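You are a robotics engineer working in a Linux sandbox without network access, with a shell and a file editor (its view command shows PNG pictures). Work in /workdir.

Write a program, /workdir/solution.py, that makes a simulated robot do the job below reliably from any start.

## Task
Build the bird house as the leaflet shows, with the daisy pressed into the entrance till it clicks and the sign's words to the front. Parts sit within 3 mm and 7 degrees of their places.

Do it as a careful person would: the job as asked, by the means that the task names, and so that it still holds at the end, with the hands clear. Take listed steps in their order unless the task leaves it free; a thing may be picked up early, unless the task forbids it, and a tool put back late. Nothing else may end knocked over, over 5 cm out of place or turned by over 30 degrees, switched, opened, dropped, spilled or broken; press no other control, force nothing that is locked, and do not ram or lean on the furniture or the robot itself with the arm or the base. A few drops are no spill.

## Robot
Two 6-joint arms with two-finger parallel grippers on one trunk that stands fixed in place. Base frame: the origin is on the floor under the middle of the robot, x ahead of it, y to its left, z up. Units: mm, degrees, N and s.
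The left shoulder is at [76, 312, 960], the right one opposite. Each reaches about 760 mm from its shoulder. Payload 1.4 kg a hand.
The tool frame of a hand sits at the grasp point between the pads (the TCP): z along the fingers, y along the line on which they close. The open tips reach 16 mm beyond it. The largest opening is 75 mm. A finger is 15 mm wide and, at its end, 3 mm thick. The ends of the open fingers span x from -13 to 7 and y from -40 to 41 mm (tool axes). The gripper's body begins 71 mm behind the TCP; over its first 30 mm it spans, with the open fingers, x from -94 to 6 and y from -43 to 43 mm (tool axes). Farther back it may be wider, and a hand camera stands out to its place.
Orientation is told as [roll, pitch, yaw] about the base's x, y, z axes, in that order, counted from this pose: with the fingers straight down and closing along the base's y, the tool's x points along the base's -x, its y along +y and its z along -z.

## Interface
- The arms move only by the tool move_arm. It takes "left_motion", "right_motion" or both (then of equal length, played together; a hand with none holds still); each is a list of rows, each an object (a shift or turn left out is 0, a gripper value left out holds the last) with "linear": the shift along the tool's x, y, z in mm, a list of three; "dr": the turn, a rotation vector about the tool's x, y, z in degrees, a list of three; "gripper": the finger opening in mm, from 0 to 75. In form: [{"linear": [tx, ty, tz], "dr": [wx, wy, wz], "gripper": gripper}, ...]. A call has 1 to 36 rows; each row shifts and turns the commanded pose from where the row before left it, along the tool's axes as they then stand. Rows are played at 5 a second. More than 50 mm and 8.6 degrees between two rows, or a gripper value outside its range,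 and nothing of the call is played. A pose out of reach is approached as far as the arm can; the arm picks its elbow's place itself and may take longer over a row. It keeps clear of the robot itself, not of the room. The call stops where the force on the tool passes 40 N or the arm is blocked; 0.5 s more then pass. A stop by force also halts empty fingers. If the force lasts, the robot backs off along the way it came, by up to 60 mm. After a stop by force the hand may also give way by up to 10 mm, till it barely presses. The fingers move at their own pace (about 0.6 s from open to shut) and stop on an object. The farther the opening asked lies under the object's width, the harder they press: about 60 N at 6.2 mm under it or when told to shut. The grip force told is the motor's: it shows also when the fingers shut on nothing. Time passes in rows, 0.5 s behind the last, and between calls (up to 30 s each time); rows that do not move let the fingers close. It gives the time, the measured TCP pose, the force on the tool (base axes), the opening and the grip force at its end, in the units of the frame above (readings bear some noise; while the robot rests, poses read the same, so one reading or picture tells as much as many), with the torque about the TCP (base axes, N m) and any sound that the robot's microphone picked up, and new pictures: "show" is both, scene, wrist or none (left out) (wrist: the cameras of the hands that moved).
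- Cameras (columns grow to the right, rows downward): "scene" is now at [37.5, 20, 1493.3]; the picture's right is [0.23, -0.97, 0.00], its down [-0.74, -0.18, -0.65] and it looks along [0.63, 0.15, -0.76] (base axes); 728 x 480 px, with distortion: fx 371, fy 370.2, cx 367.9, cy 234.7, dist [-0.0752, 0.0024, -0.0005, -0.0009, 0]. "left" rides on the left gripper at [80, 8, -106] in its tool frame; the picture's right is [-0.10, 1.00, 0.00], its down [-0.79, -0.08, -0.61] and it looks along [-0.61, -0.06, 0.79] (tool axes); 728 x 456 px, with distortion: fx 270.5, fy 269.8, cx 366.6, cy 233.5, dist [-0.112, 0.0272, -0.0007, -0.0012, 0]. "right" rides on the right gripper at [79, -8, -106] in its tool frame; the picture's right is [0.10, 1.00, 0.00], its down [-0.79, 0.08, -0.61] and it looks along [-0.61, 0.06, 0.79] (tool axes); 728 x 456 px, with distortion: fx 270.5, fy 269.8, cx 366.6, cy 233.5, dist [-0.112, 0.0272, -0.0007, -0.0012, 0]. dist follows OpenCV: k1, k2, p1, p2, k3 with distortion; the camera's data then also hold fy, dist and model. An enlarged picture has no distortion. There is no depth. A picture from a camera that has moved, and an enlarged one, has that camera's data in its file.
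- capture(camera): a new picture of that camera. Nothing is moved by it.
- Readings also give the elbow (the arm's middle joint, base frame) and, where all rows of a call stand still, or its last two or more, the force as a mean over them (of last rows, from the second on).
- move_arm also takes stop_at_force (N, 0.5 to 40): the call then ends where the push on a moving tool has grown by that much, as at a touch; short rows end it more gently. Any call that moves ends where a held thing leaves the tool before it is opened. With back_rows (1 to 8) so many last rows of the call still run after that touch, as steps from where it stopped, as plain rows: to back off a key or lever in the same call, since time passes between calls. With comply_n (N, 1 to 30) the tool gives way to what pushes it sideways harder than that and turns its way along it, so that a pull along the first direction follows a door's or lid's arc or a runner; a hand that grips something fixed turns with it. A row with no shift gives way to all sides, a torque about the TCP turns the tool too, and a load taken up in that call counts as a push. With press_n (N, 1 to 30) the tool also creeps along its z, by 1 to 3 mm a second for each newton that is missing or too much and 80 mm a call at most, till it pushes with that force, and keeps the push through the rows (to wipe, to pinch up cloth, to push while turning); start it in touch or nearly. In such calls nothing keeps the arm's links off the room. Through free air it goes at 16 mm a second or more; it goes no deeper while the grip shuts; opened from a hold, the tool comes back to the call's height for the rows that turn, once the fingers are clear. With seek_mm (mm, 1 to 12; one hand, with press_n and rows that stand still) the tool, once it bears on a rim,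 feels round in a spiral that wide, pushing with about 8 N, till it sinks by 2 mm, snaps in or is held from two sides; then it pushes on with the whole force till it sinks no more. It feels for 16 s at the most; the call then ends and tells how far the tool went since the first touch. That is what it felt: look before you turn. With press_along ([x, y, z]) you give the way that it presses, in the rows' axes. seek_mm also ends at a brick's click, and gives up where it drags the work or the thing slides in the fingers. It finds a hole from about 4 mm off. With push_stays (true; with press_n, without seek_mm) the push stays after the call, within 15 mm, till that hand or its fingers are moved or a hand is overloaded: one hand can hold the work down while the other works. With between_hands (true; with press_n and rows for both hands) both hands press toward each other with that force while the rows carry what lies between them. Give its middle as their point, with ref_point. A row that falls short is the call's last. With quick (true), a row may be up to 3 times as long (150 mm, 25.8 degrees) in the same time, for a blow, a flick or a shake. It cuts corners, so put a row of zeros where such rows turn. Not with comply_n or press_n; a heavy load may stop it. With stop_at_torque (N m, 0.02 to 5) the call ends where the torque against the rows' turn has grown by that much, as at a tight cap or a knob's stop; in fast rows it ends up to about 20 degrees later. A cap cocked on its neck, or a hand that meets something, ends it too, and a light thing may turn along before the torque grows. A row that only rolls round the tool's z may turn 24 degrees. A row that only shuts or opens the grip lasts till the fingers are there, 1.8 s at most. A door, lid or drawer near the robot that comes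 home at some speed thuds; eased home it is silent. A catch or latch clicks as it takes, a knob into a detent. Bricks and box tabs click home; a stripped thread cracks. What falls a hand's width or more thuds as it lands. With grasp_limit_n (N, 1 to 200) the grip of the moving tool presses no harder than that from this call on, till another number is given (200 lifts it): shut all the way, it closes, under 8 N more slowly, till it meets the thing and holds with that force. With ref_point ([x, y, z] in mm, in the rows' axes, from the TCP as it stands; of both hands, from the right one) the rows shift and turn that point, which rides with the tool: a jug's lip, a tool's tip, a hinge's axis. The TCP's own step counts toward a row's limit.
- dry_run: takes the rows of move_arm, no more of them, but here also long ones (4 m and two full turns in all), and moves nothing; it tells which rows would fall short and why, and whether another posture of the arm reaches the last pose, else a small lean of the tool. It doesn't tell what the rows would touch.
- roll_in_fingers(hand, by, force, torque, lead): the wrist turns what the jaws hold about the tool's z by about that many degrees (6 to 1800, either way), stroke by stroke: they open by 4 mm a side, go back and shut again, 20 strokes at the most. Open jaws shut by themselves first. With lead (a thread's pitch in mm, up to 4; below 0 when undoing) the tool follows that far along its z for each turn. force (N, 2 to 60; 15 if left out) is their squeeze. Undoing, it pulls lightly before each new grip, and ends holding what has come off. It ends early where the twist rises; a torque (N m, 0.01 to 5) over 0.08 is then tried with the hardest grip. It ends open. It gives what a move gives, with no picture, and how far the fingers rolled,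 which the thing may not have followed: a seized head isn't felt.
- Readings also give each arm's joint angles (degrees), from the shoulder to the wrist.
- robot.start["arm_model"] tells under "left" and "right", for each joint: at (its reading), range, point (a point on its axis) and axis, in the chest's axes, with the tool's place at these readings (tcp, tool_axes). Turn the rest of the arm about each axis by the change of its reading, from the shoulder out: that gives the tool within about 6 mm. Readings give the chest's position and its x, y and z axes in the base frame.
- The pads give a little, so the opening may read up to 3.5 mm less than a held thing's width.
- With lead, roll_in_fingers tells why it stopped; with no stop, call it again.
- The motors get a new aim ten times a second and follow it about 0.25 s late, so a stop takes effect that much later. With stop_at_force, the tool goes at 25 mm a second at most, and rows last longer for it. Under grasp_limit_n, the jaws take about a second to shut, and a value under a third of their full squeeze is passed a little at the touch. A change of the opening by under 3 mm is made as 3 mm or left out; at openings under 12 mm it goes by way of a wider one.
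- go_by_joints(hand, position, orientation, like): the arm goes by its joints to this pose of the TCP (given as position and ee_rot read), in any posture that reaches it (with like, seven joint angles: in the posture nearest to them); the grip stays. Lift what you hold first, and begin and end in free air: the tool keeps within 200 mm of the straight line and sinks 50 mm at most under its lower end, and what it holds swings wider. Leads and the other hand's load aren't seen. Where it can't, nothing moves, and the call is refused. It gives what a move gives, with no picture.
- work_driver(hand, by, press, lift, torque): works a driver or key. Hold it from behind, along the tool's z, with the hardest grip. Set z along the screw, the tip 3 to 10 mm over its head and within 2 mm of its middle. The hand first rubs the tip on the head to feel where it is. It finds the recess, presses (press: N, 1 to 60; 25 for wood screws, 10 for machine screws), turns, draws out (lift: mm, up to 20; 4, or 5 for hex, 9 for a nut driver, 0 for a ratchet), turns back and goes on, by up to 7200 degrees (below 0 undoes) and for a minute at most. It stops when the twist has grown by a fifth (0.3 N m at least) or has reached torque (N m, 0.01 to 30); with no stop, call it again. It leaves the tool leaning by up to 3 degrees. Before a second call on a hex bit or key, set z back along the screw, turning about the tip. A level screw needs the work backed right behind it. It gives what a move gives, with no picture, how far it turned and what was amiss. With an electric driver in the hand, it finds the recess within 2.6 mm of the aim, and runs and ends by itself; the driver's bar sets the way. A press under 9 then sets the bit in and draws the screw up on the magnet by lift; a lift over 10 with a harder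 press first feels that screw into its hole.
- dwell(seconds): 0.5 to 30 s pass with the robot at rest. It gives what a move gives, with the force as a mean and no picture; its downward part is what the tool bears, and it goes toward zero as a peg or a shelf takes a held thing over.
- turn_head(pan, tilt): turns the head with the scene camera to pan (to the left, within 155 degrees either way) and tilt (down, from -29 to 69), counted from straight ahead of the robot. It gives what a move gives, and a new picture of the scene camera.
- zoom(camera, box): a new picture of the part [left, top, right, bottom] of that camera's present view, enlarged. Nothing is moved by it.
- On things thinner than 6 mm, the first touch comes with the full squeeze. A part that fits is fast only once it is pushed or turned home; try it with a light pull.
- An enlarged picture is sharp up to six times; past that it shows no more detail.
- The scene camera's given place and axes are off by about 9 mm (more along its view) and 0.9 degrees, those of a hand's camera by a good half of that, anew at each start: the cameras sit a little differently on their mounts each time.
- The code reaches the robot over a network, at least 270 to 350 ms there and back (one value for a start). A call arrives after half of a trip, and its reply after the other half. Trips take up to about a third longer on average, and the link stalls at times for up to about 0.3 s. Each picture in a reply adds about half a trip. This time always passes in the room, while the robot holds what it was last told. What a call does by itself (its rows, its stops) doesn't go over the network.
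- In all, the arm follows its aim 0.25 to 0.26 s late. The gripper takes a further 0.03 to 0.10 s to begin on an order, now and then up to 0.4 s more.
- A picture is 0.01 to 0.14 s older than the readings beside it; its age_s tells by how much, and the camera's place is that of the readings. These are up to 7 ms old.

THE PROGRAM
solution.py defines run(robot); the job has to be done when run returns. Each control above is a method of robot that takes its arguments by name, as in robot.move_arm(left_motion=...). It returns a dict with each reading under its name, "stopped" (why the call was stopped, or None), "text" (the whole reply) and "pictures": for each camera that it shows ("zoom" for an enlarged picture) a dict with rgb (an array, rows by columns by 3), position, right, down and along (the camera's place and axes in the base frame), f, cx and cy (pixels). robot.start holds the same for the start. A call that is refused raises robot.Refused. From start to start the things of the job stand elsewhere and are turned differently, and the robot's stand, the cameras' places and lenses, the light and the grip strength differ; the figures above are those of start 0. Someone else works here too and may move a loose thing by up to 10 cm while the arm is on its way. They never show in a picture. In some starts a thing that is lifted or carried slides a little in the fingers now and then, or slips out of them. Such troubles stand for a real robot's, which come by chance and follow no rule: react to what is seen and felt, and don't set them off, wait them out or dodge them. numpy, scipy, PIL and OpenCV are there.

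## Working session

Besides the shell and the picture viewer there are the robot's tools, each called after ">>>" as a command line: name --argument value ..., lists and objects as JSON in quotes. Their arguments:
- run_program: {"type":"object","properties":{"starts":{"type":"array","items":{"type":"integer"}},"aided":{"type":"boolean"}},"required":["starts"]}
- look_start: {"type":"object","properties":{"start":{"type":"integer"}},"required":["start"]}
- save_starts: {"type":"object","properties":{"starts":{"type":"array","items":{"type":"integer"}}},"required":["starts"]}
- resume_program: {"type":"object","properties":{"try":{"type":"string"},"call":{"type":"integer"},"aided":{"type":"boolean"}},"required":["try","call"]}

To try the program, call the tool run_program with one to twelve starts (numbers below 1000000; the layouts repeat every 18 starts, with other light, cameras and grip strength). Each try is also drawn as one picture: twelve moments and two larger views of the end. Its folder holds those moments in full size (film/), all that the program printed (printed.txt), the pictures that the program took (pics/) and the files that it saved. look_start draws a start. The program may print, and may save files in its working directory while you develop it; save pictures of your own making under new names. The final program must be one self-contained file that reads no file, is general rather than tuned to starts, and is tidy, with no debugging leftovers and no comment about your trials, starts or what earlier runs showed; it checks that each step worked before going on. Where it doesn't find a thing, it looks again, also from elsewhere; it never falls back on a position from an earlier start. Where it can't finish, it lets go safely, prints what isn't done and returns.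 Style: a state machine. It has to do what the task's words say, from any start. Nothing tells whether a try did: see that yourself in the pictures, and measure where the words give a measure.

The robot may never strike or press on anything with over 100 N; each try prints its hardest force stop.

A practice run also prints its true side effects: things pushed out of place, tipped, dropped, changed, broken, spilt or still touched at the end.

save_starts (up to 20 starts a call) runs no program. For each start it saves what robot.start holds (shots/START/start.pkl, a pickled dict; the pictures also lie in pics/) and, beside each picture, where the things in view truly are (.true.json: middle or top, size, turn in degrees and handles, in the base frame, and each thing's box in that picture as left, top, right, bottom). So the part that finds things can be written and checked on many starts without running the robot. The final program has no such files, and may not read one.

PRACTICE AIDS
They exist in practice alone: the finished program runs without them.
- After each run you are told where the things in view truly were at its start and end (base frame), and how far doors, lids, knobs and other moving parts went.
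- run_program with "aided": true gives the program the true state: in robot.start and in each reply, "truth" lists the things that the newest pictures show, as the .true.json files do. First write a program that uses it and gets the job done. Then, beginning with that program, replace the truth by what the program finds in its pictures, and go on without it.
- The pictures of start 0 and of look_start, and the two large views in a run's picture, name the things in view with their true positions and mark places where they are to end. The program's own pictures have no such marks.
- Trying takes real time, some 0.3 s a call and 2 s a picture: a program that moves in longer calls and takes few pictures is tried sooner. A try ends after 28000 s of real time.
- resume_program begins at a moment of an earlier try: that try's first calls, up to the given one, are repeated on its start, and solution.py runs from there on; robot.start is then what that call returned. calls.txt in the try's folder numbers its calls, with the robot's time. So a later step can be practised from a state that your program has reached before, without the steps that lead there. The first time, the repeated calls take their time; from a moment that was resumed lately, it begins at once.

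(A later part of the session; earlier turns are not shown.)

```bash
cd /workdir && cat src/d_arm.py src/e_plan.py
```

```text
# ---------------------------------------------------------------- arms

JOINTS = [0, 1, 3, 4, 5, 6]


class Chain:
    """The joints of one arm."""

    def __init__(self, model, chest):
        self.rest = np.array(model["at"])[JOINTS]
        self.range = np.array(model["range"])[JOINTS]
        self.points = np.array(model["point"])[JOINTS] + chest
        self.axes = unit(np.array(model["axis"])[JOINTS])
        self.tool = frame(Rotation.from_matrix(np.array(model["tool_axes"]).T).as_matrix(), model["tcp"] + chest)
        self.skews = np.array([np.cross(np.eye(3), axis) for axis in self.axes])
        self.squares = self.skews @ self.skews

    def forward(self, joints):
        """Tool poses, and the joints' points and axes, for rows of joint angles."""
        angles = np.radians(joints - self.rest)[..., None, None]
        turns = np.eye(3) + np.sin(angles) * self.skews + (1 - np.cos(angles)) * self.squares
        links = np.tile(np.eye(4), (len(joints), 6, 1, 1))
        links[..., :3, :3] = turns
        links[..., :3, 3] = self.points - np.einsum("njab,jb->nja", turns, self.points)
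        for k in range(1, 6):
            links[:, k] = links[:, k - 1] @ links[:, k]
        points = np.einsum("njab,jb->nja", links[..., :3, :3], self.points) + links[..., :3, 3]
        return links[:, 5] @ self.tool, points, np.einsum("njab,jb->nja", links[..., :3, :3], self.axes)

    def solve(self, poses):
        """Joint angles for tool poses, and how far each misses its pose."""
        poses = np.array(poses).reshape(-1, 4, 4)
        side = self.axes[0, 2]
        away = poses[:, :3, 3] - self.points[0]
        heading = np.degrees(np.arctan2(away[:, 1], away[:, 0]))
        twist = wrap(np.degrees(np.arctan2(-poses[:, 0, 1], poses[:, 1, 1])) - heading)
        joints = np.tile([0.0, 50.0, 75.0, 35.0, 90.0, 0.0], (len(poses), 1))
        joints[:, 0], joints[:, 5] = side * heading, -side * twist
        for _ in range(16):
            tools, points, axes = self.forward(joints)
            miss = np.c_[poses[:, :3, 3] - tools[:, :3, 3],
                         200 * Rotation.from_matrix(poses[:, :3, :3] @ tools[:, :3, :3].swapaxes(1, 2)).as_rotvec()]
            if norm(miss).max() < 0.05:
                break
            slopes = np.concatenate([np.cross(axes, tools[:, None, :3, 3] - points), 200 * axes], 2)
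            step = np.degrees(np.linalg.solve(slopes @ slopes.swapaxes(1, 2) + 40 * np.eye(6),
                                              slopes @ miss[..., None]))[..., 0]
            joints += step * np.minimum(1, 25 / (np.abs(step).max(1, keepdims=True) + 1e-9))
        return joints, norm(miss)

    def room(self, joints):
        room = np.minimum(joints - self.range[:, 0], self.range[:, 1] - joints).min(1)
        return np.minimum(room, (joints[:, 2] - 15) / 2)


SIDEWAYS = frame(np.array([Y, Z, X]).T)
FINGER_FACE = np.array([(0.6, 14.7), (2.55, 14.7), (7.7, -12.7), (22.15, -46.5), (0.6, -46.5)])
FINGER_MARKS = {side: Shape([], [mark(FINGER_FACE * (side, 1), 6.0, SIDEWAYS)], 1.0) for side in (-1, 1)}
FINGER_PROFILE = np.array([(-0.7, 17), (3.5, 17), (9, -12), (24.5, -47), (26, -62), (1, -62)])
FINGER_BLADE = np.array([(7, 17), (-7, 17), (-52, -33), (-88, -55), (-88, -62), (7, -62)])
FINGERS = {side: Shape([Prism(FINGER_PROFILE * (side, 1), -6, 7, SIDEWAYS), slab(FINGER_BLADE, 4, 1.5 * side)], (), 50)
           for side in (-1, 1)}
PALM = Shape([block(102, 90, -90, -59, -43)], (), 50)


def finger_rim(points):
    return (points[:, 2] > -45) & ((np.abs(points[:, 1]) > 1) | (points[:, 2] > 14.6))


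class Arm:
    """One arm with its hand and camera. It learns where the hand truly is from what that camera sees.

    The unknowns are six joint offsets, six joint gains, a shift of the shoulder and a shift and turn of the tool.
    """

    SPREAD = np.r_[1.3, 1, 1, 3, 3, 3, [0.5] * 6, 12, 12, 4, [2.5] * 3, [0.4] * 3]
    NOISE = np.r_[[0.9] * 3, [0.18] * 3]

    def __init__(self, link, name):
        start = link.robot.start
        self.link, self.name, self.side = link, name, 1 if name == "left" else -1
        self.chain = Chain(start["arm_model"][name], np.array(start["chest position"]))
        self.shoulder = self.chain.points[0]
        self.lens = View(start["pictures"][name])
        self.mount = inv(self.read) @ self.lens.pose
        self.errors, self.covariance = np.zeros(len(self.SPREAD)), np.diag(self.SPREAD ** 2)
        self.aim = self.read

    def reading(self, key):
        return self.link.latest[f"{self.name}_{key}"]

    @property
    def read(self):
        angles = Rotation.from_euler("xyz", self.reading("ee_rot"), degrees=True)
        return frame(angles.as_matrix(), self.reading("position")) @ DOWN

    @property
    def joints(self):
        return np.array(self.reading("joint angles"))[JOINTS]

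    @property
    def gap(self):
        return self.reading("finger_gap")

    @property
    def force(self):
        return np.array(self.reading("force"))

    @property
    def pose(self):
        return self.model(self.read, self.joints, self.errors)

    @property
    def lag(self):
        """Where the aim lies, seen from the hand."""
        return inv(self.read) @ self.aim

    def bent(self, joints, errors):
        return joints + errors[:6] + errors[6:12] * (joints - (0, 40, 70, 50, 90, 0)) / 50

    def model(self, read, joints, errors):
        plain, true = self.chain.forward(np.array([joints, self.bent(joints, errors)]))[0]
        return shift(errors[12:15]) @ true @ inv(plain) @ read @ nudge(errors[15:])

    def forward(self, joints):
        """True tool poses and joint places for rows of joint readings."""
        tools, points, _ = self.chain.forward(self.bent(joints, self.errors))
        return shift(self.errors[12:15]) @ tools @ nudge(self.errors[15:]), points + self.errors[12:15]

    def solve(self, goals):
        """Joint readings for true poses, and for each the degrees left to the nearest end of a joint's way."""
        joints, miss = self.chain.solve(shift(-self.errors[12:15]) @ np.array(goals) @ inv(nudge(self.errors[15:])))
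        joints = 2 * joints - self.bent(joints, self.errors)
        return joints, np.where(miss < 1, self.chain.room(joints), -20 - miss)

    def reads_for(self, goals):
        """The readings at which the hand is truly at the goals."""
        joints = self.solve(goals)[0]
        return [read @ inv(self.model(read, q, self.errors)) @ goal
                for goal, q, read in zip(goals, joints, self.chain.forward(joints)[0])]

    def learn(self, pose):
        """Takes in that the hand has been seen at this pose."""
        read, joints = self.read, self.joints
        for _ in range(2):
            guess = self.model(read, joints, self.errors)
            slopes = np.array([offset(guess, self.model(read, joints, self.errors + step)) / 0.1
                               for step in np.eye(len(self.errors)) * 0.1]).T
            spread = slopes @ self.covariance @ slopes.T + np.diag(2 * self.NOISE ** 2)
            gain = self.covariance @ slopes.T @ np.linalg.inv(spread)
            self.errors = self.errors + gain @ offset(guess, pose)
            self.covariance = self.covariance - gain @ slopes @ self.covariance
        self.covariance += np.diag((0.02 * self.SPREAD) ** 2)

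    def cover(self, pose=np.eye(4)):
        """What of the hand may hide things from its camera."""
        return [(FINGERS[s], pose @ shift(0, s * self.gap / 2, 0)) for s in (-1, 1)] + [(PALM, pose)]

    def picture(self, points=None, margin=12):
        """A picture, placed in the tool's frame; enlarged so that it holds the points (in that frame) if given."""
        if points is None:
            view = self.link.capture(self.name)
        else:
            view = self.link.enlarge(self.name, self.lens, apply(inv(self.mount), points), margin)
        view.pose = self.mount
        return view

    def calibrate(self):
        """Finds where the camera sits on the hand, from the outline of the fingers at two openings."""
        items, given = [], self.mount
        for opening in (20, 75):
            self.grip(opening)
            view = self.picture([(6, y, z) for y in (-45, 45) for z in (16, -30)])
            items += [(view, FINGER_MARKS[s], lambda v, at=shift(0, s * self.gap / 2, 0):
                       given @ inv(nudge(v)) @ inv(given) @ at, (), finger_rim) for s in (-1, 1)]
        fit = Fit(items, [5, 5, 8, 0.4, 0.4, 0.4])
        fit.search(grid((11, 0.6), (11, 0.6), (18, 1.5), None, None, None), 2.4).refine((12, 8, 5, 3, 2, 2))
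        if fit.support > 0.5:
            self.mount = given @ nudge(fit.value)
        return fit.support > 0.5

    def rows(self, reads, speed):
        """Rows that take the aim through poses, starting and ending gently."""
        poses = [self.aim] + list(reads)
        lengths = [max(norm(d[:3]) / speed, norm(d[3:]) / min(7.5, speed / 3.5), 1e-6)
                   for d in map(offset, poses[:-1], poses[1:])]
        counts = np.maximum(1, np.ceil(lengths)).astype(int)
        steps = []
        for k, count in enumerate(counts):
            marks = list(np.arange(1, count + 1) / count)
            if k == 0 and lengths[k] > 0.9:
                marks.insert(0, 0.35 / count)
            if k == len(counts) - 1 and lengths[k] > 0.9:
                marks.insert(-1, 1 - 0.3 / count)
            steps += [between(poses[k], poses[k + 1], share) for share in marks]
        return steps

    def play(self, steps, opening=None, **options):
        """Takes the aim through these poses, one to a row where it can. Tells whether nothing stopped it."""
        steps = [between(a, b, (k + 1) / count) for a, b in zip([self.aim] + steps, steps)
                 for count in [1 + int(max(norm(offset(a, b).reshape(2, 3)) / (48, 8.3)))] for k in range(count)]
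        for first in range(0, len(steps), 36):
            part = steps[first:first + 36]
            rows = [{"linear": d[:3].tolist(), "dr": d[3:].tolist()} for d in map(offset, [self.aim] + part, part)]
            if opening is not None:
                rows[0]["gripper"] = float(opening)
            reply = self.link.call("move_arm", **{f"{self.name}_motion": rows}, **options)
            cut = reply["stopped"] is not None or "out of reach" in reply["text"]
            self.aim = self.read if cut else part[-1]
            if cut:
                return False
        return True

    def grip(self, opening, **options):
        self.play([self.aim], opening, **options)

    def go(self, *goals, speed=30, lag=np.eye(4), **options):
        """Moves through true poses, allowing for a lag."""
        return self.play(self.rows([read @ lag for read in self.reads_for(goals)], speed), **options)

    def settle(self, goal, within=1.0):
        """Corrects the aim until the hand is at the goal."""
        wanted = self.reads_for([goal])[0]
        for _ in range(5):
            miss = offset(self.read, wanted)
            if norm(miss[:3]) < within and norm(miss[3:]) < within:
                return
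            self.play(self.rows([self.aim @ nudge(miss * (1.0 if norm(miss[:3]) > 3 else 0.75))], 10))


class Link:
    """The line to the robot; it keeps the latest readings."""

    def __init__(self, robot):
        self.robot, self.latest = robot, dict(robot.start)

    def call(self, control, **arguments):
        try:
            reply = getattr(self.robot, control)(**arguments)
        except self.robot.Refused as refusal:
            raise Trouble(f"the robot refused a call ({refusal})") from refusal
        if "left_position" in reply:
            self.latest = reply
        return reply

    def capture(self, camera):
        return View(self.call("capture", camera=camera)["pictures"][camera])

    def enlarge(self, camera, lens, points, margin):
        """An enlarged picture that holds the points, which are given in the camera's axes."""
        pixels = lens.pixels(np.asarray(points))
        size = np.array([lens.width, lens.height])
        low, high = (pixels.min(0) - margin).clip(0, size), (pixels.max(0) + margin).clip(0, size)
        half = size * max(((high - low) / size).max(), 1 / 6) / 2
        if half[0] > 0.42 * size[0]:
            return self.capture(camera)
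        middle = ((low + high) / 2).clip(half, size - half)
        box = [int(round(v)) for v in (*(middle - half), *(middle + half))]
        return View(self.call("zoom", camera=camera, box=box)["pictures"]["zoom"])


# ---------------------------------------------------------------- planning clear moves

def finger_balls():
    """Small balls (x, y, z, radius) over both faces of the finger that closes from +y."""
    rows = []
    for z in (16, 12, 7, 1, -6, -14, -23, -33, -45, -57):
        back = np.interp(z, (-55, -33, 16), (-88, -52, -6))
        thick = np.interp(z, (-60, -46, -12, 16), (24, 22, 7.7, 2.5))
        margin = np.interp(z, (-50, 16), (3, 1))
        for x in np.linspace(back, 6, 3 + int((6 - back) / 14)):
            rows += [(x, 0, z, 1), (x, thick, z, margin)]
    return np.array(rows)


FINGER_BALLS = finger_balls()
BODY_BALLS = np.array([(x, y, z, 11) for x in np.linspace(-87, -1, 6) for y in np.linspace(-36, 36, 5)
                       for z in (-68, -94)]
                      + [(-44, 0, -120, 50), (-44, 0, -160, 55), (90, 0, -118, 28), (60, 0, -122, 16),
                         (30, 0, -125, 16)])
TABLE = hull(block(2000, 2400, 700, TABLE_TOP, 800)), np.eye(4)
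STAND = hull(block(340, 830, 600, 900)), np.eye(4)
SURROUNDINGS = [TABLE, STAND]
SCENERY = hull(Prism([(190, TABLE_TOP), (420, TABLE_TOP), (300, 1040)], -220, 230, UPRIGHT),
               block(220, 220, TABLE_TOP, 860, 130, -590), block(400, 900, TABLE_TOP, 1050, 540, -700))


def hand_balls(opening):
    finger = FINGER_BALLS + (0, opening / 2, 0, 0)
    return np.concatenate([finger, finger * (1, -1, 1, 1), BODY_BALLS])


def placed(balls, poses):
    """The balls at each of several poses."""
    poses = np.array(poses).reshape(-1, 4, 4)
    centres = balls[:, :3] @ poses[:, :3, :3].swapaxes(1, 2) + poses[:, None, :3, 3]
    return np.concatenate([centres, np.broadcast_to(balls[:, 3:], centres.shape[:2] + (1,))], 2)


def arm_balls(arm, joints, balls):
    """The hand's balls and those of the forearm, for rows of joint readings."""
    tools, points = arm.forward(np.reshape(joints, (-1, 6)))
    share = np.linspace(0, 1, 5)[:, None]
    forearm = points[:, 2:3] * (1 - share) + points[:, 3:4] * share
    return np.concatenate([placed(balls, tools), np.concatenate([forearm, np.full((len(tools), 5, 1), 52)], 2)], 1)


class Room:
    """What stands in the way: shapes at their poses, and the balls of the other arm."""

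    FAR = 36.0

    def __init__(self, things, balls=None):
        self.solids, self.balls = [(solid, inv(pose)) for shape, pose in things for solid in shape.solids], balls

    def gap(self, balls):
        """For each row of balls the least distance to anything."""
        flat = balls.reshape(-1, 4)
        gap = np.full(len(flat), self.FAR)
        reach = flat[:, 3:] + self.FAR
        for solid, back in self.solids:
            p = apply(solid.back @ back, flat[:, :3])
            near = (p + reach > (*solid.outline.min(0), solid.low)) & (p - reach < (*solid.outline.max(0), solid.high))
            near = np.flatnonzero(near.all(1))
            if len(near):
                gap[near] = np.minimum(gap[near], solid.depth(apply(back, flat[near, :3])) - flat[near, 3])
        if self.balls is not None:
            for ball in self.balls:
                gap = np.minimum(gap, norm(flat[:, :3] - ball[:3]) - flat[:, 3] - ball[3])
        return gap.reshape(balls.shape[:-1]).min(-1)


def route(arm, goal, room, balls, margin=14.0):
    """True poses that lead the hand clear to the goal, by way of raised postures where needed; or None."""
    (end,), (slack,) = arm.solve([goal])
    if slack < 0:
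        return None
    ends = np.array([arm.joints, end])
    end_gaps, end_places = room.gap(arm_balls(arm, ends, balls)), arm.forward(ends)[0][:, :3, 3]
    legs = {}

    def leg(a, b):
        if (a, b) not in legs:
            steps = int(np.abs(np.subtract(a, b) * (3, 3, 2, 1.5, 1.5, 1)).max() / 7) + 2
            joints = np.linspace(a, b, steps)
            away = norm(arm.forward(joints)[0][:, None, :3, 3] - end_places)
            needed = np.minimum(margin, (end_gaps - 1.5 + 0.15 * away).min(1))
            legs[a, b] = joints[1:] if (room.gap(arm_balls(arm, joints, balls)) >= needed).all() else None
        return legs[a, b]

    def raised(joints, lift, fold):
        joints = joints + (0, -lift - fold, fold, lift, 0, 0)
        return tuple(joints.clip(arm.chain.range[:, 0] + 5, arm.chain.range[:, 1] - 5) if lift else joints)

    lifts = [(0, 0)] + [(lift, fold) for lift in (4, 9, 15, 24, 35) for fold in (0, 18)]
    for first, second in sorted(itertools.product(lifts, lifts), key=np.sum):
        stations = [tuple(ends[0]), raised(ends[0], *first), raised(ends[1], *second), tuple(ends[1])]
        pairs = [(a, b) for a, b in zip(stations, stations[1:]) if a != b]
        if all(leg(*pair) is not None for pair in pairs[::2] + pairs[1::2]):
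            return [pose for pair in pairs for pose in arm.forward(leg(*pair))[0]][:-1] + [goal]
    return None


Way = collections.namedtuple("Way", "cost part back")
Plan = collections.namedtuple("Plan", "cost arm grasp pick place")
PICK_PLAY, PLACE_PLAY, RISE, HOVER = 14, 8, 35, 18


def opening_for(grasp, play):
    return min(75, grasp.width + play)


def backs(hand, length=45.0):
    """The shifts by which an open hand may leave a part: along its fingers, or more upward."""
    return [shift(unit(up * Z - hand[:3, 2]) * length) for up in (0, 1.5)]


@functools.cache
def usable_grasps(arm, kind):
    """The grasps at which the open hand is clear of the part itself and its camera sees the part's mouth."""
    own = Room([(kind.solid, np.eye(4))])
    return [g for g in kind.grasps if own.gap(placed(hand_balls(opening_for(g, PICK_PLAY)), g.hand))[0] > 0
            and arm.lens.inside(arm.lens.pixels(apply(inv(g.hand @ arm.mount), kind.mouth)), 14).all()]


def ways(arm, kind, chosen, pose, out, room, play, twins=None):
    """For each chosen grasp that works with the part at this pose, its best Way. The shift out frees the part."""
    usable = usable_grasps(arm, kind)
    options = [(k, pose @ twin) for k in chosen for twin in twins or kind.twins
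               if (pose @ twin @ usable[k].hand)[2, 2] < 0.1]
    if not options:
        return {}
    hands = np.array([part @ usable[k].hand for k, part in options])
    joints, slack = arm.solve(hands)
    clear = (slack > 3) & (room.gap(arm_balls(arm, joints, BODY_BALLS)) > 0.5)
    options, hands = list(itertools.compress(options, clear)), hands[clear]
    if not options:
        return {}
    stations = np.array([[hand, shift(out / 2) @ hand, shift(out) @ hand]
                         + [shift(back[:3, 3] * share) @ hand for back in backs(hand) for share in (0.3, 0.6, 1)]
                         for hand in hands])
    joints, slack = arm.solve(stations.reshape(-1, 4, 4))
    found = {}
    for (k, part), hand, joints, slack in zip(options, hands, joints.reshape(-1, 9, 6), slack.reshape(-1, 9)):
        if slack[:3].min() < 3:
            continue
        balls = arm_balls(arm, joints, hand_balls(opening_for(usable[k], play)))
        gap = room.gap(balls)
        gap[3:][Room([(kind.solid, part)]).gap(balls[3:]) <= 0] = 0
        for n, back in enumerate(backs(hand)):
            used = [0, 1, 2, 3 + 3 * n, 4 + 3 * n, 5 + 3 * n]
            if slack[used].min() > 3 and gap[used].min() > 0.5:
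                cost = 8 / slack[used].min() + 4 / (1 + gap[used].min()) + n * (-0.5 if usable[k].width > 66 else 0.1)
                if k not in found or cost < found[k].cost:
                    found[k] = Way(cost, part, back)
    return found


def way_out(kind, goal):
    return goal[:3, 2] * (kind.sink + HOVER)


def direct_plan(arms, kind, pose, out, goal, room):
    """The best way to take a part from its pose to its goal with one grasp; or None."""
    best = None
    for arm in arms:
        usable = usable_grasps(arm, kind)
        for first in range(0, len(usable), 16):
            if best and best.cost < usable[first].cost + 1:
                break
            picks = ways(arm, kind, range(len(usable))[first:first + 16], pose, out, room, PICK_PLAY)
            for k, place in ways(arm, kind, picks, goal, way_out(kind, goal), room, PLACE_PLAY).items():
                cost = usable[k].cost + picks[k].cost + place.cost
                if best is None or cost < best.cost:
                    best = Plan(cost, arm, usable[k], picks[k], place)
    return best


def detour_plan(arms, kind, pose, out, goal, stops, room):
    """The first leg of a way to the goal on which the part is put down and taken anew, once or twice; or None.

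    The stops are pairs of a pose for the part and what it costs. Gives the plan and its stop.
    """
    def all_ways(at, away, play):
        return {(arm, k): way for arm in arms for k, way in
                ways(arm, kind, range(len(usable_grasps(arm, kind))), at, away, room, play).items()}

    def best_leg(picks, places):
        legs = [Plan(usable_grasps(arm, kind)[k].cost + picks[arm, k].cost + places[arm, k].cost, arm,
                     usable_grasps(arm, kind)[k], picks[arm, k], places[arm, k]) for arm, k in picks.keys() & places]
        return min(legs, key=lambda leg: leg.cost, default=None)

    picks, places = all_ways(pose, out, PICK_PLAY), all_ways(goal, way_out(kind, goal), PLACE_PLAY)
    if not picks or not places:
        return None
    at_stops = [all_ways(stop, Z * RISE, PICK_PLAY) for stop, _ in stops]
    onward = [leg.cost + stop[1] if (leg := best_leg(found, places)) else np.inf for found, stop in zip(at_stops, stops)]
    if min(onward, default=np.inf) == np.inf or not any(best_leg(picks, f) for f, c in zip(at_stops, onward) if c < np.inf):
        onward = [stop[1] + min([leg.cost + cost for other, cost in zip(at_stops, onward)
                                 if cost < np.inf and (leg := best_leg(found, other))], default=np.inf)
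                  for found, stop in zip(at_stops, stops)]
    legs = [(leg._replace(cost=leg.cost + cost), stop[0]) for found, cost, stop in zip(at_stops, onward, stops)
            if cost < np.inf and (leg := best_leg(picks, found))]
    return min(legs, key=lambda leg: leg[0].cost, default=None)
```

```bash
cd /workdir && cat src/f_scene.py
```

```text
# ---------------------------------------------------------------- what stands where

MAP_STEP, MAP_LEVEL = 3.0, 753.0
MAP_CORNER = np.array([130.0, -720.0])
MAP = np.stack(np.meshgrid(np.arange(MAP_CORNER[0], 860, MAP_STEP), np.arange(MAP_CORNER[1], 720, MAP_STEP),
                           [MAP_LEVEL]), -1)[:, :, 0]
BASES = {"plate": PLATE, **BOARDS}
SURE = 0.55


class Chart:
    """A view laid flat on the table, in which things are looked for by their colour and size."""

    def __init__(self, view):
        self.eye = view.pose[:3, 3]
        points = apply(inv(view.pose), MAP)
        pixels = view.pixels(points)
        self.shown = view.inside(pixels) & (points[..., 2] > 0.5 * norm(points))
        self.tones = np.log(view.sample(view.soft(0.8), pixels)) @ TONES
        tones = self.tones[self.shown]
        self.table = np.median(tones[tones[:, 0] >= np.median(tones[:, 0])], 0)

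    def likeness(self, colour):
        away = norm(self.tones[..., 1:] - self.table[1:] - colour) / (0.04 + 0.4 * norm(colour))
        return np.float32(np.exp(-away ** 2) * self.shown)

    def changes(self, other):
        return np.float32(np.clip(norm(cv2.GaussianBlur(self.tones - other.tones, (0, 0), 0.8)) / 0.05 - 1, 0, 1))

    def outlines(self, shape, pose):
        """The chart's polygons that a shape covers."""
        found = []
        for solid in shape.solids:
            rays = apply(pose, solid.edges()[:, 0]) - self.eye
            flat = self.eye[:2] + rays[:, :2] * ((MAP_LEVEL - self.eye[2]) / np.minimum(rays[:, 2:], -20))
            found.append(cv2.convexHull(np.float32((flat - MAP_CORNER) / MAP_STEP))[:, 0])
        return found

    def mask(self, things, size=MAP.shape[:2], corner=0):
        mask = np.zeros(size, np.float32)
        for shape, pose in things:
            for outline in self.outlines(shape, pose):
                cv2.fillConvexPoly(mask, np.int32((outline - corner) * 16), 1.0, shift=4)
        return mask

    def likely(self, likeness, shape, poses, places=4):
        """Shifts each pose to where its shape covers most of the likeness. Gives the best ones, place by place."""
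        found = []
        for pose in poses:
            points = np.concatenate(self.outlines(shape, pose))
            corner = np.floor(points.min(0)) - 5
            stamp = self.mask([(shape, pose)], np.int32(points.max(0) - corner + 6)[::-1], corner)
            rim = cv2.dilate(stamp, np.ones((7, 7))) - stamp
            scores = cv2.filter2D(likeness, -1, stamp / stamp.sum() - 0.7 * rim / rim.sum(), anchor=(0, 0),
                                  borderType=cv2.BORDER_CONSTANT)
            scale = MAP_STEP * (self.eye[2] - apply(pose, shape.middle)[2]) / (self.eye[2] - MAP_LEVEL)
            for _ in range(places):
                _, score, _, cell = cv2.minMaxLoc(scores)
                cv2.circle(scores, cell, 15, -1.0, -1)
                found.append((score, shift(*(cell - corner) * scale, 0) @ pose))
        groups = []
        for score, pose in sorted(found, key=lambda pair: -pair[0]):
            near = [g for g in groups if norm(apply(g[0], shape.middle) - apply(pose, shape.middle)) < 40]
            if near:
                near[0].append(pose)
            elif score > 0.08 and len(groups) < places:
                groups.append([pose])
        return groups


class Part:
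    """A part of the kit. Once built in, it has a step of the leaflet and a seat on the plate."""

    def __init__(self, kind):
        self.kind, self.pose, self.step, self.seat = kind, None, None, None
        self.held, self.last = False, None


Place = collections.namedtuple("Place", "base slot guides sink step")


class Scene:
    """The plate, the boards and the parts, as the head's camera shows them."""

    def __init__(self, link):
        self.link, self.bases, self.parts = link, {}, [Part(step.kind) for step in STEPS]
        self.mounting, self.view, self.chart = np.eye(4), None, None

    @property
    def middle(self):
        return (self.bases["left"][:3, 3] + self.bases["right"][:3, 3]) / 2

    def built(self, step):
        return next((part for part in self.parts if part.step == step), None)

    def pose_of(self, part, plate=None):
        return part.pose if part.step is None else (self.bases["plate"] if plate is None else plate) @ part.seat

    def standing(self, *but):
        return [part for part in self.parts if part not in but and not part.held and self.pose_of(part) is not None]

    def cover(self, *but, plate=None):
        """What may hide things from a camera."""
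        return ([(part.kind.shape, self.pose_of(part, plate)) for part in self.standing(*but)]
                + [(BASES[name], plate if name == "plate" and plate is not None else pose)
                   for name, pose in self.bases.items() if name not in but])

    def obstacles(self, *but):
        return (SURROUNDINGS + [(SCENERY, shift(*self.middle[:2], 0))]
                + [(BASES[name], pose) for name, pose in self.bases.items() if name not in but]
                + [(part.kind.solid, self.pose_of(part)) for part in self.standing(*but)])

    def house(self, *but):
        """The built-in parts as one shape on the plate."""
        return Shape([Prism(solid.outline, solid.low, solid.high, part.seat @ solid.pose)
                      for part in self.standing(*but) if part.step is not None for solid in part.kind.shape.solids])

    def ground(self, point):
        """The height of the top that lies under a point."""
        return max([TABLE_TOP] + [pose[2, 3] for name, pose in self.bases.items()
                                  if BASES[name].solids[0].holds(apply(inv(pose), [point])[:, :2])[0]])

    def close_view(self, shape, pose, margin=10):
        view = self.link.enlarge("scene", self.view, apply(inv(self.view.pose) @ pose, shape.points), margin)
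        view.pose = self.view.pose
        return view

    def look(self, pan=0.0):
        self.view = View(self.link.call("turn_head", pan=pan, tilt=52)["pictures"]["scene"])
        self.view.pose = self.view.pose @ self.mounting

    def survey(self):
        """Brings all places up to date; the arms have to be out of the way."""
        first, before = not self.bases, self.chart
        self.look()
        self.find_bases(Chart(self.view), 8.0 if first else 0.3)
        if first:
            self.level()
        self.chart = Chart(self.view)
        changes = None if first or before is None else self.chart.changes(before)
        for part in self.standing():
            if part.step is None and changes is not None:
                mask = self.chart.mask([(part.kind.solid, part.pose)])
                if (changes * mask).sum() > 0.1 * mask.sum():
                    self.confirm(part)
        self.find_in_holders()
        for part in self.parts:
            if self.pose_of(part) is None and not part.held:
                self.hunt(part, self.chart, changes, self.close_view)

    def find_bases(self, chart, height_spread):
        spread = (8, 8, height_spread, height_spread / 6, height_spread / 6, 5)
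        for name in BASES:
            shape, cover = BASES[name], [(p.kind.shape, self.pose_of(p)) for p in self.standing()] + [STAND]
            for guesses in self.base_guesses(chart, name):
                view = self.close_view(shape, guesses[0], 20) if name == "plate" else self.view
                best = locate([view], shape, guesses, spread, flat_span(12, 1.5, 6, 1.5), cover)
                if best.support > SURE:
                    self.bases[name] = standing(*best.pose[:2, 3], guesses[0][2, 3], yaw_of(best.pose))
                    break
            else:
                raise Trouble(f"the {name if name == 'plate' else name + ' board'} is not to be seen")

    def base_guesses(self, chart, name):
        if name in self.bases:
            yield [self.bases[name]]
        if name == "plate":
            poses = [standing(450, 0, PLATE_TOP, yaw) for yaw in range(0, 180, 6)]
            for group in chart.likely(chart.likeness(LAWN), PLATE, poses, 2):
                yield [group[0], group[0] @ turn(Z * 180)]
        else:
            side = 1 if name == "left" else -1
            likeness = chart.likeness(BROWN) * np.float32(side * (MAP[..., 1] - self.bases["plate"][1, 3]) > 0)
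            poses = [standing(450, 300 * side, BOARD_TOP, yaw) for yaw in range(-120, -59, 3)]
            for group in chart.likely(likeness, BOARD, poses, 2):
                yield group[:1]

    def level(self):
        """Corrects the camera's height and lean, so that the plate and the boards lie on the table."""
        names = list(self.bases)
        views = [self.close_view(BASES[name], self.bases[name]) for name in names]

        def tilted(v):
            return about(self.middle, nudge(np.r_[0, 0, v[:3], 0]))

        def moved(v, k):
            return self.bases[names[k]] @ standing(v[3 + 3 * k], v[4 + 3 * k], 0, v[5 + 3 * k])

        items = [(view, BASES[name], lambda v, k=k: tilted(v) @ moved(v, k), [STAND])
                 for k, name in enumerate(names) for view in (self.view, views[k])]
        fit = Fit(items[::2], [10, 1, 1] + [10, 10, 2] * 3).refine((10, 7, 5, 3))
        fit.items = Fit(items, fit.spread).items
        fit.refine((5, 3, 2, 2))
        pose = inv(tilted(fit.value)) @ self.view.pose
        self.bases = {name: moved(fit.value, k) for k, name in enumerate(names)}
        self.mounting, self.view.pose = self.mounting @ inv(self.view.pose) @ pose, pose

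    def sight(self, part, view, guesses, lean=0.5):
        return locate([view], part.kind.shape, guesses, (5, 5, lean + 0.5, lean, lean, 8), flat_span(7, 1, 9, 3),
                      self.cover(part))

    def confirm(self, part):
        seen = self.sight(part, self.close_view(part.kind.shape, part.pose), part.pose)
        part.last, part.pose = part.pose, seen.pose if seen.support > SURE else None

    def home(self):
        """Where the plate goes next: between the boards, and once it faces the robot, within easy reach."""
        near, far = (70, 80) if abs(wrap(yaw_of(self.bases["plate"]) + 90)) < 30 else (50, 40)
        x, y, _ = self.middle
        return standing(np.clip(430, x - near, x + far), y, PLATE_TOP, -90)

    def goal(self, place):
        return self.bases[place.base] @ place.slot

    def holders(self, kind):
        """The places of a kind's holders in which no part is known to be."""
        return [Place(side, shift(place), (), size[2] if kind.sink > 50 else kind.sink, None)
                for side in BOARDS for other, place, size in HOLDERS[side] if other is kind
                and all(norm(apply(self.bases[side], place) - self.pose_of(p)[:3, 3]) > 10 for p in self.standing())]

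    def find_in_holders(self):
        guessed = []
        for part in self.parts:
            if self.pose_of(part) is None and not part.held:
                for place in self.holders(part.kind)[:1]:
                    part.pose = self.goal(place)
                    guessed.append(part)
        for part in guessed:
            guesses = [part.pose @ turn(Z * yaw) for yaw in ((0, 90, 180, 270) if part.kind is A_BIRD else (0,))]
            best = self.sight(part, self.close_view(part.kind.shape, part.pose), guesses)
            part.pose = best.pose if best.support > SURE else None

    def hunt(self, part, chart, changes, close_view):
        """Looks for a part everywhere, in all the ways in which it can lie."""
        kind = part.kind
        side = "left" if any(holder[0] is kind for holder in HOLDERS["left"]) else "right"
        near = self.bases[side][:2, 3] if part.last is None else part.last[:2, 3]
        poses = [standing(*near, MAP_LEVEL, yaw) @ rest for rest in kind.rests
                 for yaw in range(0, 360 // len(kind.twins) if abs(rest[2, 2]) > 0.9 else 360, 15)]
        free = 1 - chart.mask([(p.kind.solid, self.pose_of(p)) for p in self.standing()])
        free *= np.abs(MAP[..., 1] - self.middle[1]) < 580
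        likeness = chart.likeness(kind.colour) * free
        for likeness in ([] if changes is None else [(likeness + 0.3 * free) * changes]) + [likeness]:
            for group in chart.likely(likeness, kind.patch, poses):
                middle = apply(group[0], kind.shape.middle)
                lift = self.ground(middle) - MAP_LEVEL
                raised = shift((chart.eye - middle) * lift / (chart.eye - middle)[2])
                view = close_view(kind.shape, raised @ group[0], 14)
                best = self.sight(part, view, raised @ np.array(group[:48]), 2)
                if best.support > SURE:
                    part.pose = best.pose
                    return
```

```bash
cd /workdir && cat src/g_hand.py src/h_job.py
```

```text
# ---------------------------------------------------------------- what a hand can do

def levelled(pose):
    return standing(*pose[:3, 3], yaw_of(pose))


class Hand(Arm):
    """An arm at work. While it holds a part, hold is that part's pose in the tool's frame."""

    def __init__(self, link, name, scene):
        super().__init__(link, name)
        self.scene, self.other = scene, None
        self.part, self.hold, self.held_gap = None, None, None
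        self.parked = tool_pose((190, 520 * self.side, 1020), 55 * self.side)

    def balls(self, opening=None):
        balls = hand_balls(max(self.gap, opening or 0))
        return np.concatenate([balls, placed(self.part.kind.balls, self.hold)[0]]) if self.part else balls

    def room(self, *but):
        other = self.other
        near = norm(other.pose[:3, 3] - other.parked[:3, 3]) > 60
        return Room(self.scene.obstacles(*but), arm_balls(other, other.joints, other.balls())[0] if near else None)

    def way_to(self, *goals, opening=None, margin=14.0):
        """Poses through free air to the first of the goals that the hand can reach; or None."""
        room, balls = self.room(), self.balls(opening)
        return next(filter(None, (route(self, goal, room, balls, margin) for goal in goals)), None)

    def travel(self, *goals, opening=None):
        poses = self.way_to(*goals, opening=opening) or self.way_to(*goals, opening=opening, margin=7.0)
        if poses is None:
            raise Trouble(f"the {self.name} arm finds no clear way")
        self.fly(*poses, opening=opening)

    def fly(self, *poses, **options):
        done = self.go(*poses, **options)
        if norm(self.lag[:3, 3]) > 7 or norm(rotvec(self.lag)) > 2:
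            self.aim = self.read
        self.check_grip()
        if not done:
            raise Trouble(f"the {self.name} arm was stopped on its way")

    def park(self):
        if norm(self.pose[:3, 3] - self.parked[:3, 3]) > 40:
            if self.scene.bases:
                self.travel(self.parked)
            else:
                self.fly(self.parked)

    def view(self, points=None, margin=12):
        """A picture of the hand's camera, placed in the base frame and enlarged to hold the points."""
        pose = self.pose
        view = self.picture(None if points is None else apply(inv(pose), points), margin)
        view.pose = pose @ self.mount
        return view

    def in_view(self, *but, plate=None):
        """What may hide things from the hand's camera."""
        held = [(hand.part.kind.shape, hand.pose @ hand.hold) for hand in (self, self.other)
                if hand.part and hand.part not in but]
        return self.cover(self.pose) + self.other.cover(self.other.pose) + held + self.scene.cover(*but, plate=plate)

    def take_bearings(self):
        """Learns the arm's errors from looks at the plate."""
        plate, good = self.scene.bases["plate"], 0
        away = plate[:3, 3] - self.shoulder
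        for swing, tilt, height in ((0, 12, 185), (-35, 8, 160), (35, 18, 150), (0, 35, 170), (-15, 15, 200),
                                    (20, 25, 190)):
            yaw = np.degrees(np.arctan2(away[1], away[0])) + swing * self.side
            reach = apply(standing(*away, yaw), (-60 - 2 * tilt, 0, 0)) * (1, 1, 0)
            place = self.shoulder * (1, 1, 0) + unit(reach) * min(norm(reach), 420 + 2 * tilt)
            poses = self.way_to(*[tool_pose(place + Z * (PLATE_TOP + height + up), yaw, tilt) for up in (0, 40)],
                                margin=18 if good else 35)
            if poses is None:
                continue
            self.fly(*poses)
            if not good and not self.calibrate():
                continue
            doubt = 0.4 if good else 1.0
            seen = locate([self.view(apply(plate, PLATE.points), 45 * doubt)], PLATE, plate,
                          np.array((20, 20, 12, 4, 4, 5)) * doubt,
                          flat_span(*np.array((42, 2, 8, 2)) * doubt), self.in_view("plate"))
            if seen.support > 0.6:
                self.learn(plate @ inv(seen.pose) @ self.pose)
                good += 1
                if good == 3:
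                    return
        if not good:
            raise Trouble(f"the {self.name} hand's camera does not find the plate")

    def find(self, part, pose):
        """The pose of a standing or lying part as the hand's camera shows it."""
        shape = part.kind.shape
        seen = locate([self.view(apply(pose, shape.points), 30)], shape, pose, (4, 4, 2, 1.2, 1.2, 3),
                      flat_span(9, 0.7, 6, 2), self.in_view(part))
        if seen.support < SURE:
            raise Trouble(f"the {part.kind.name} is not where it was")
        return seen.pose

    def grasp(self, part, grasp, way):
        """Shuts the fingers on a part."""
        self.travel(way.back @ way.part @ grasp.hand, opening=opening_for(grasp, PICK_PLAY))
        hand = self.find(part, way.part) @ grasp.hand
        self.go(*[shift(way.back[:3, 3] * share) @ hand for share in (0.7, 0.35)], speed=12)
        self.go(hand, speed=8, lag=between(np.eye(4), self.lag, 0.7))
        self.settle(hand)
        self.grip(0)
        self.hold, self.held_gap = inv(grasp.hand), self.gap
        if abs(self.gap - grasp.width + 1.2) > 3.2:
            self.let_go(grasp, way)
            raise Trouble(f"the fingers missed the {part.kind.name}")
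        self.part, part.held = part, True

    def take(self, part, plan, out):
        self.grasp(part, plan.grasp, plan.pick)
        part.last, part.step = plan.pick.part, None
        hand = self.pose
        self.go(shift(out / 2) @ hand, shift(out) @ hand, speed=9, lag=self.lag)
        self.check_grip()

    def check_grip(self):
        if self.part and self.gap < max(1.0, self.held_gap - 8):
            raise Trouble(f"the {self.part.kind.name} has slipped from the fingers")

    def let_go(self, grasp, way, lag=None):
        """Opens the fingers and draws them away from the part."""
        lag = self.lag if lag is None else lag
        self.grip(opening_for(grasp, PLACE_PLAY))
        if self.part:
            self.part.held, self.part = False, None
        hand = self.pose
        self.go(*[shift(way.back[:3, 3] * share) @ hand for share in (0.3, 0.6, 1)], speed=10, lag=lag)

    def sight_held(self, views):
        """Finds where the part sits in the fingers."""
        part, hand = self.part, self.pose
        cover = self.in_view(part)
        seen = locate(views, part.kind.shape, hand @ self.hold, (2, 0.7, 2, 0.8, 2, 0.8),
                      ((4, 1), None, (4, 1), None, (3, 1), None), cover, hand)
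        if seen.support < 0.7:
            guesses = [hand @ nudge((x, 0, z, 0, tilt, 0)) @ self.hold
                       for x in (-10, 0, 10) for z in (-10, 0, 10, 20, 30) for tilt in (-24, -12, 0, 12, 24)]
            seen = max(seen, locate(views, part.kind.shape, guesses, (5, 0.7, 5, 0.8, 6, 0.8),
                                    ((5, 1), None, (5, 1), None, (6, 1.5), None), cover, hand),
                       key=lambda sighting: sighting.support)
        if seen.support < 0.5:
            raise Trouble(f"the {part.kind.name} is not to be seen in the fingers")
        self.hold = inv(hand) @ seen.pose

    def sight_base(self, views, name, pose):
        """The pose of a board or the plate, from its own edges or else from what is built on it."""
        spread, span = (3, 3, 1.5, 0.5, 0.5, 1.5), flat_span(10, 1, 4, 1)
        seen = locate(views, BASES[name], pose, spread, span,
                      self.in_view(name, plate=pose if name == "plate" else None))
        built = [part for part in self.scene.standing() if part.step is not None]
        if name == "plate" and built and (seen.support < 0.7 or seen.count < 20):
            seen = locate(views, self.scene.house(), pose, spread, span, self.in_view(*built, plate=pose))
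        if seen.support < 0.45:
            raise Trouble("the plate or board is not where it was")
        return seen.pose

    def sight_place(self, place, base):
        """Looks at the held part and at its place. Gives the base's pose and the part's goal, as seen from here."""
        kind, scene = self.part.kind, self.scene
        mouths = np.r_[apply(self.pose @ self.hold, kind.mouth),
                       apply(base @ place.slot @ shift(0, 0, place.sink), kind.mouth)]
        views = [self.view(), self.view((mouths[:, None] + 22 * np.r_[np.eye(3), -np.eye(3)]).reshape(-1, 3))]
        self.sight_held(views)
        base = self.sight_base(views, place.base, base)
        strays = []
        for guide in map(scene.built, place.guides):
            pose = base @ guide.seat
            seen = locate(views, guide.kind.shape, pose, guide.kind.wobble, None, self.in_view(guide, plate=base), pose)
            if seen.support > 0.5:
                guide.seat = inv(base) @ seen.pose
            slot = STEPS[guide.step].slot
            strays.append(min((guide.seat @ twin for twin in guide.kind.twins),
                              key=lambda seat: norm(rotvec(inv(slot) @ seat))) @ inv(slot))
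        goal = place.slot
        if len(strays) == 1:
            goal = strays[0] @ goal
        elif strays:
            ends = apply(goal @ shift(0, 0, place.sink), kind.mouth)
            a, b = (apply(stray, end) for stray, end in zip(strays, ends))
            swing = np.degrees(np.cross(unit(ends[1] - ends[0]), unit(b - a))[2])
            goal = shift((a + b) / 2 - ends.mean(0)) @ about(ends.mean(0), turn(Z * swing)) @ goal
        return base, base @ goal

    def carry(self, plan, place):
        """Brings the held part before its place. Gives the base's pose as the hand's camera shows it."""
        out = plan.place.part[:3, 2]
        self.travel(*[shift(out * (place.sink + height)) @ plan.place.part @ inv(self.hold) for height in (45, 30, HOVER)])
        known = self.scene.bases[place.base]
        base, _ = self.sight_place(place, known)
        if place.base == "plate" and (np.abs(offset(known, base)) < (5, 5, 5, 2, 2, 2)).all():
            self.learn(known @ inv(base) @ (before := self.pose))
            base = self.pose @ inv(before) @ base
        return base

    def height(self, goal):
        """How far the held part is from its goal, along the way in."""
        return (inv(goal) @ self.pose @ self.hold)[2, 3]

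    def lead(self, goal, *changes, lag):
        """Takes the aim, row by row, to where the held part is changed so from its goal."""
        self.play([read @ lag for read in self.reads_for([goal @ change @ inv(self.hold) for change in changes])])
        self.check_grip()

    def hover(self, goal, height, lag):
        """Brings the held part to a height over its goal, always from above, so that the arm lags alike."""
        now = self.height(goal)
        if now < height + 8:
            self.go(shift(goal[:3, 2] * (height + 11 - now)) @ self.pose, speed=8, lag=lag)
        self.go(goal @ shift(0, 0, height + 9) @ inv(self.hold), speed=12, lag=lag)
        self.lead(goal, *[shift(0, 0, height + up) for up in (5, 2, 0)], lag=lag)

    def feel(self, goal, place, lag, width):
        """Rubs the part lightly over the rim of its place, so that it drops in."""
        t = np.linspace(0, 1, 35)[1:]
        swell = np.sqrt(np.sin(np.pi * t).clip(0))
        x, y, yaw = (swell * np.sin(2 * np.pi * turns * t) for turns in (2, 3, 5))
        mouth = shift(0, 0, -place.sink)
        self.lead(goal, *[shift(0, 0, place.sink - 3) @ mouth @ standing(a, b, 0, c) @ inv(mouth)
                          for a, b, c in zip(x * width * 0.7, y * width, yaw * 0.7)], lag=lag)

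    def insert(self, plan, place, base):
        """Puts the held part into its place, and takes the push off it. Gives the arm's lag at rest."""
        kind = self.part.kind
        twin = min(kind.twins, key=lambda other: norm(rotvec(inv(self.scene.goal(place) @ other) @ plan.place.part)))
        goal, lag = base @ place.slot @ twin, np.eye(4)
        for attempt in range(9):
            self.hover(goal, place.sink + (6 if attempt == 0 else 3.5), lag)
            lag = between(lag, self.lag, 1.0 if attempt == 0 else 0.7)
            base, goal = self.sight_place(place, base)
            goal = goal @ twin
            miss = np.abs(apply(inv(goal) @ self.pose @ self.hold, kind.mouth) - kind.mouth)[:, :2]
            if (miss > kind.slack + 1.5).any():
                continue
            self.lead(goal, *[shift(0, 0, place.sink + up) for up in (2.5, 0.5, -1.5, -3.5)], lag=self.lag)
            for width in (2.0, 3.0):
                if self.height(goal) > place.sink - 2:
                    self.feel(goal, place, lag, width)
            if self.height(goal) < place.sink - 2 and self.push_home(goal, place, lag):
                return lag
        raise Trouble(f"the {kind.name} does not go in")

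    def push_home(self, goal, place, lag):
        """Lowers a part that has entered its place. Tells whether it has come home."""
        entered, height = self.pose, self.height(goal)
        for depth in sorted({max(height - 7, -3), -3}, reverse=True):
            steps = np.linspace(self.height(goal), depth, 2 + int((self.height(goal) - depth) / 15))[1:]
            self.go(*[shift(goal[:3, 2] * (step - height)) @ entered for step in steps], speed=6, lag=lag,
                    stop_at_force=14)
            self.check_grip()
            if self.height(goal) > max(depth + 3.5, 1.5):
                return False
        self.go(shift(goal[:3, 2] * 2) @ self.pose, speed=6, lag=lag)
        return True

    def check_seat(self, part, place, twin_goal):
        """Looks where a part that has been let go sits on its base."""
        known = self.scene.bases[place.base]
        views = [self.view(), self.view(apply(twin_goal, part.kind.shape.points))]
        base = self.sight_base(views, place.base, known)
        pose = base @ inv(known) @ twin_goal
        seen = locate(views, part.kind.shape, pose, np.array(part.kind.wobble) * 2, ((2, 0.5), (2, 0.5), (12, 1), None, None, None),
                      self.in_view(part, plate=base if place.base == "plate" else None), pose)
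        return inv(base) @ seen.pose, seen.support, offset(pose, seen.pose)

    def stroke(self, handle, goal):
        """The grasp, way and plate poses with which the hand gets the plate farthest toward a goal by a built-in part."""
        scene, plate = self.scene, self.scene.bases["plate"]
        way, swing = goal[:3, 3] - plate[:3, 3], wrap(yaw_of(goal) - yaw_of(plate))
        path = [shift(way * share) @ plate for share in np.linspace(0, 1, 2 + int(norm(way) / 15))]
        path += [path[-1] @ turn(Z * swing * share) for share in np.linspace(0, 1, 2 + int(abs(swing) / 6))[1:]]
        usable, best = usable_grasps(self, handle.kind), None
        fixed = self.room("plate", *[part for part in scene.parts if part.step is not None])
        for twin in handle.kind.twins:
            pose = scene.pose_of(handle) @ twin
            for k, way in ways(self, handle.kind, range(min(8, len(usable))), pose, Z * 5, self.room(handle), PICK_PLAY, [np.eye(4)]).items():
                hands = np.array(path) @ inv(plate) @ pose @ usable[k].hand
                joints, slack = self.solve(np.r_[hands, backs(hands[0])[1] @ hands])
                fine = ((slack > 7) & (fixed.gap(arm_balls(self, joints, hand_balls(40))) > 8)).reshape(2, -1).all(0)
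                length = np.argmin(np.r_[fine, False])
                cost = usable[k].cost + way.cost - length
                if length > 1 and (best is None or cost < best[0]):
                    best = cost, usable[k], way, path[:length]
        return best

    def shove(self, handle, grasp, way, path):
        """Takes the plate along a path by a built-in part."""
        self.grasp(handle, grasp, way)
        lag, grip = self.lag, inv(path[0]) @ self.pose
        self.go(*[shift(0, 0, -2) @ plate @ grip for plate in path[1:]], speed=10, lag=lag, stop_at_force=20)
        for last in (False, True):
            seen = locate([self.view()], PLATE, self.pose @ inv(grip), (6, 6, 2, 1, 1, 6), flat_span(14, 1, 14, 1.5), self.in_view("plate", plate=self.pose @ inv(grip)))
            if seen.support < SURE:
                break
            plate = standing(*seen.pose[:2, 3], PLATE_TOP, yaw_of(seen.pose))
            self.scene.bases["plate"] = plate
            further = path[-1] @ inv(plate) @ self.pose
            if last or (np.abs(offset(plate, path[-1])) < (4, 4, 9, 9, 9, 2.5)).all() or self.solve([further])[1][0] < 2:
                self.go(seen.pose @ inv(path[0]) @ way.part @ grasp.hand, speed=6, lag=lag)
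                self.settle(seen.pose @ inv(path[0]) @ way.part @ grasp.hand, 1.5)
                break
            self.go(further, speed=6, lag=self.lag)
        self.let_go(grasp, way._replace(back=backs(self.pose)[1]))


# ---------------------------------------------------------------- the job

class Job:
    """The state machine: each state is a method that gives the next one."""

    def __init__(self, robot):
        self.link = Link(robot)
        self.scene = Scene(self.link)
        self.hands = [Hand(self.link, name, self.scene) for name in ("left", "right")]
        for hand, other in zip(self.hands, self.hands[::-1]):
            hand.other = other
        self.unready = list(self.hands)
        self.part = self.plan = self.place = self.out = self.base = None
        self.setbacks = 0

    def run(self, state):
        while state:
            try:
                state = state()
            except Trouble as trouble:
                print(f"Setback: {trouble}.")
                self.setbacks += 1
                state = self.recover if self.setbacks < 3 else None

    def survey(self):
        for hand in self.hands:
            hand.park()
        self.scene.survey()
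        return self.take_bearings if self.unready else self.choose

    def take_bearings(self):
        self.unready[0].take_bearings()
        self.unready.pop(0).park()
        return self.take_bearings if self.unready else self.survey

    def choose(self):
        scene = self.scene
        steps = [step for step in range(len(STEPS)) if scene.built(step) is None]
        if not steps:
            return None
        if len(steps) < len(STEPS) and (np.abs(offset(scene.home(), scene.bases["plate"])) > (12, 12, 9, 9, 9, 6)).any():
            return self.turn_plate
        kind = STEPS[steps[0]].kind
        places = [Place("plate", STEPS[k].slot, STEPS[k].guides, kind.sink, k) for k in steps if STEPS[k].kind is kind]
        if len(steps) == len(STEPS):
            places = sorted(places[2:], key=lambda place: norm(scene.goal(place)[:3, 3] - self.hands[0].shoulder))
        parts = sorted((part for part in scene.standing() if part.kind is kind and part.step is None),
                       key=lambda part: norm(part.pose[:3, 3] - scene.bases["plate"][:3, 3]))
        if not parts:
            raise Trouble(f"no {kind.name} is to be seen")
        self.place, self.out = places[0], Z * RISE
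        for self.part in parts:
            hands = sorted(self.hands, key=lambda hand: norm(hand.shoulder - self.part.pose[:3, 3]))
            self.plan = direct_plan(hands, kind, self.part.pose, self.out, scene.goal(self.place), hands[0].room(self.part))
            if self.plan:
                return self.pick
        raise Trouble(f"the {kind.name} cannot be brought to its place")

    def turn_plate(self):
        scene = self.scene
        strokes = [(stroke, hand, handle) for handle in scene.parts if handle.step is not None and handle.kind is A_POST
                   for hand in self.hands if (stroke := hand.stroke(handle, scene.home()))]
        if not strokes:
            raise Trouble("the plate cannot be turned")
        stroke, hand, handle = min(strokes, key=lambda option: option[0][0])
        hand.shove(handle, *stroke[1:])
        return self.survey

    def pick(self):
        self.plan.arm.take(self.part, self.plan, self.out)
        return self.carry

    def carry(self):
        self.base = self.plan.arm.carry(self.plan, self.place)
        return self.insert

    def insert(self):
        hand = self.plan.arm
        lag = hand.insert(self.plan, self.place, self.base)
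        self.part.pose = self.plan.place.part
        hand.let_go(self.plan.grasp, self.plan.place, lag)
        return self.check

    def check(self):
        part = self.part
        seat, support, miss = self.plan.arm.check_seat(part, self.place, self.plan.place.part)
        print(part.kind.name, self.place.step, round(support, 2), miss, SPY._n)
        if support > 0.5 and norm(miss[:3]) < 2.5 and norm(miss[3:]) < 6:
            part.step, part.seat = self.place.step, seat
        else:
            part.pose = None
            raise Trouble(f"the {part.kind.name} does not sit right")
        return self.survey if self.place.step < 7 else None

    def recover(self):
        for hand in self.hands:
            if hand.part:
                return None
        return self.survey


def run(robot):
    job = Job(robot)
    job.run(job.survey)
```

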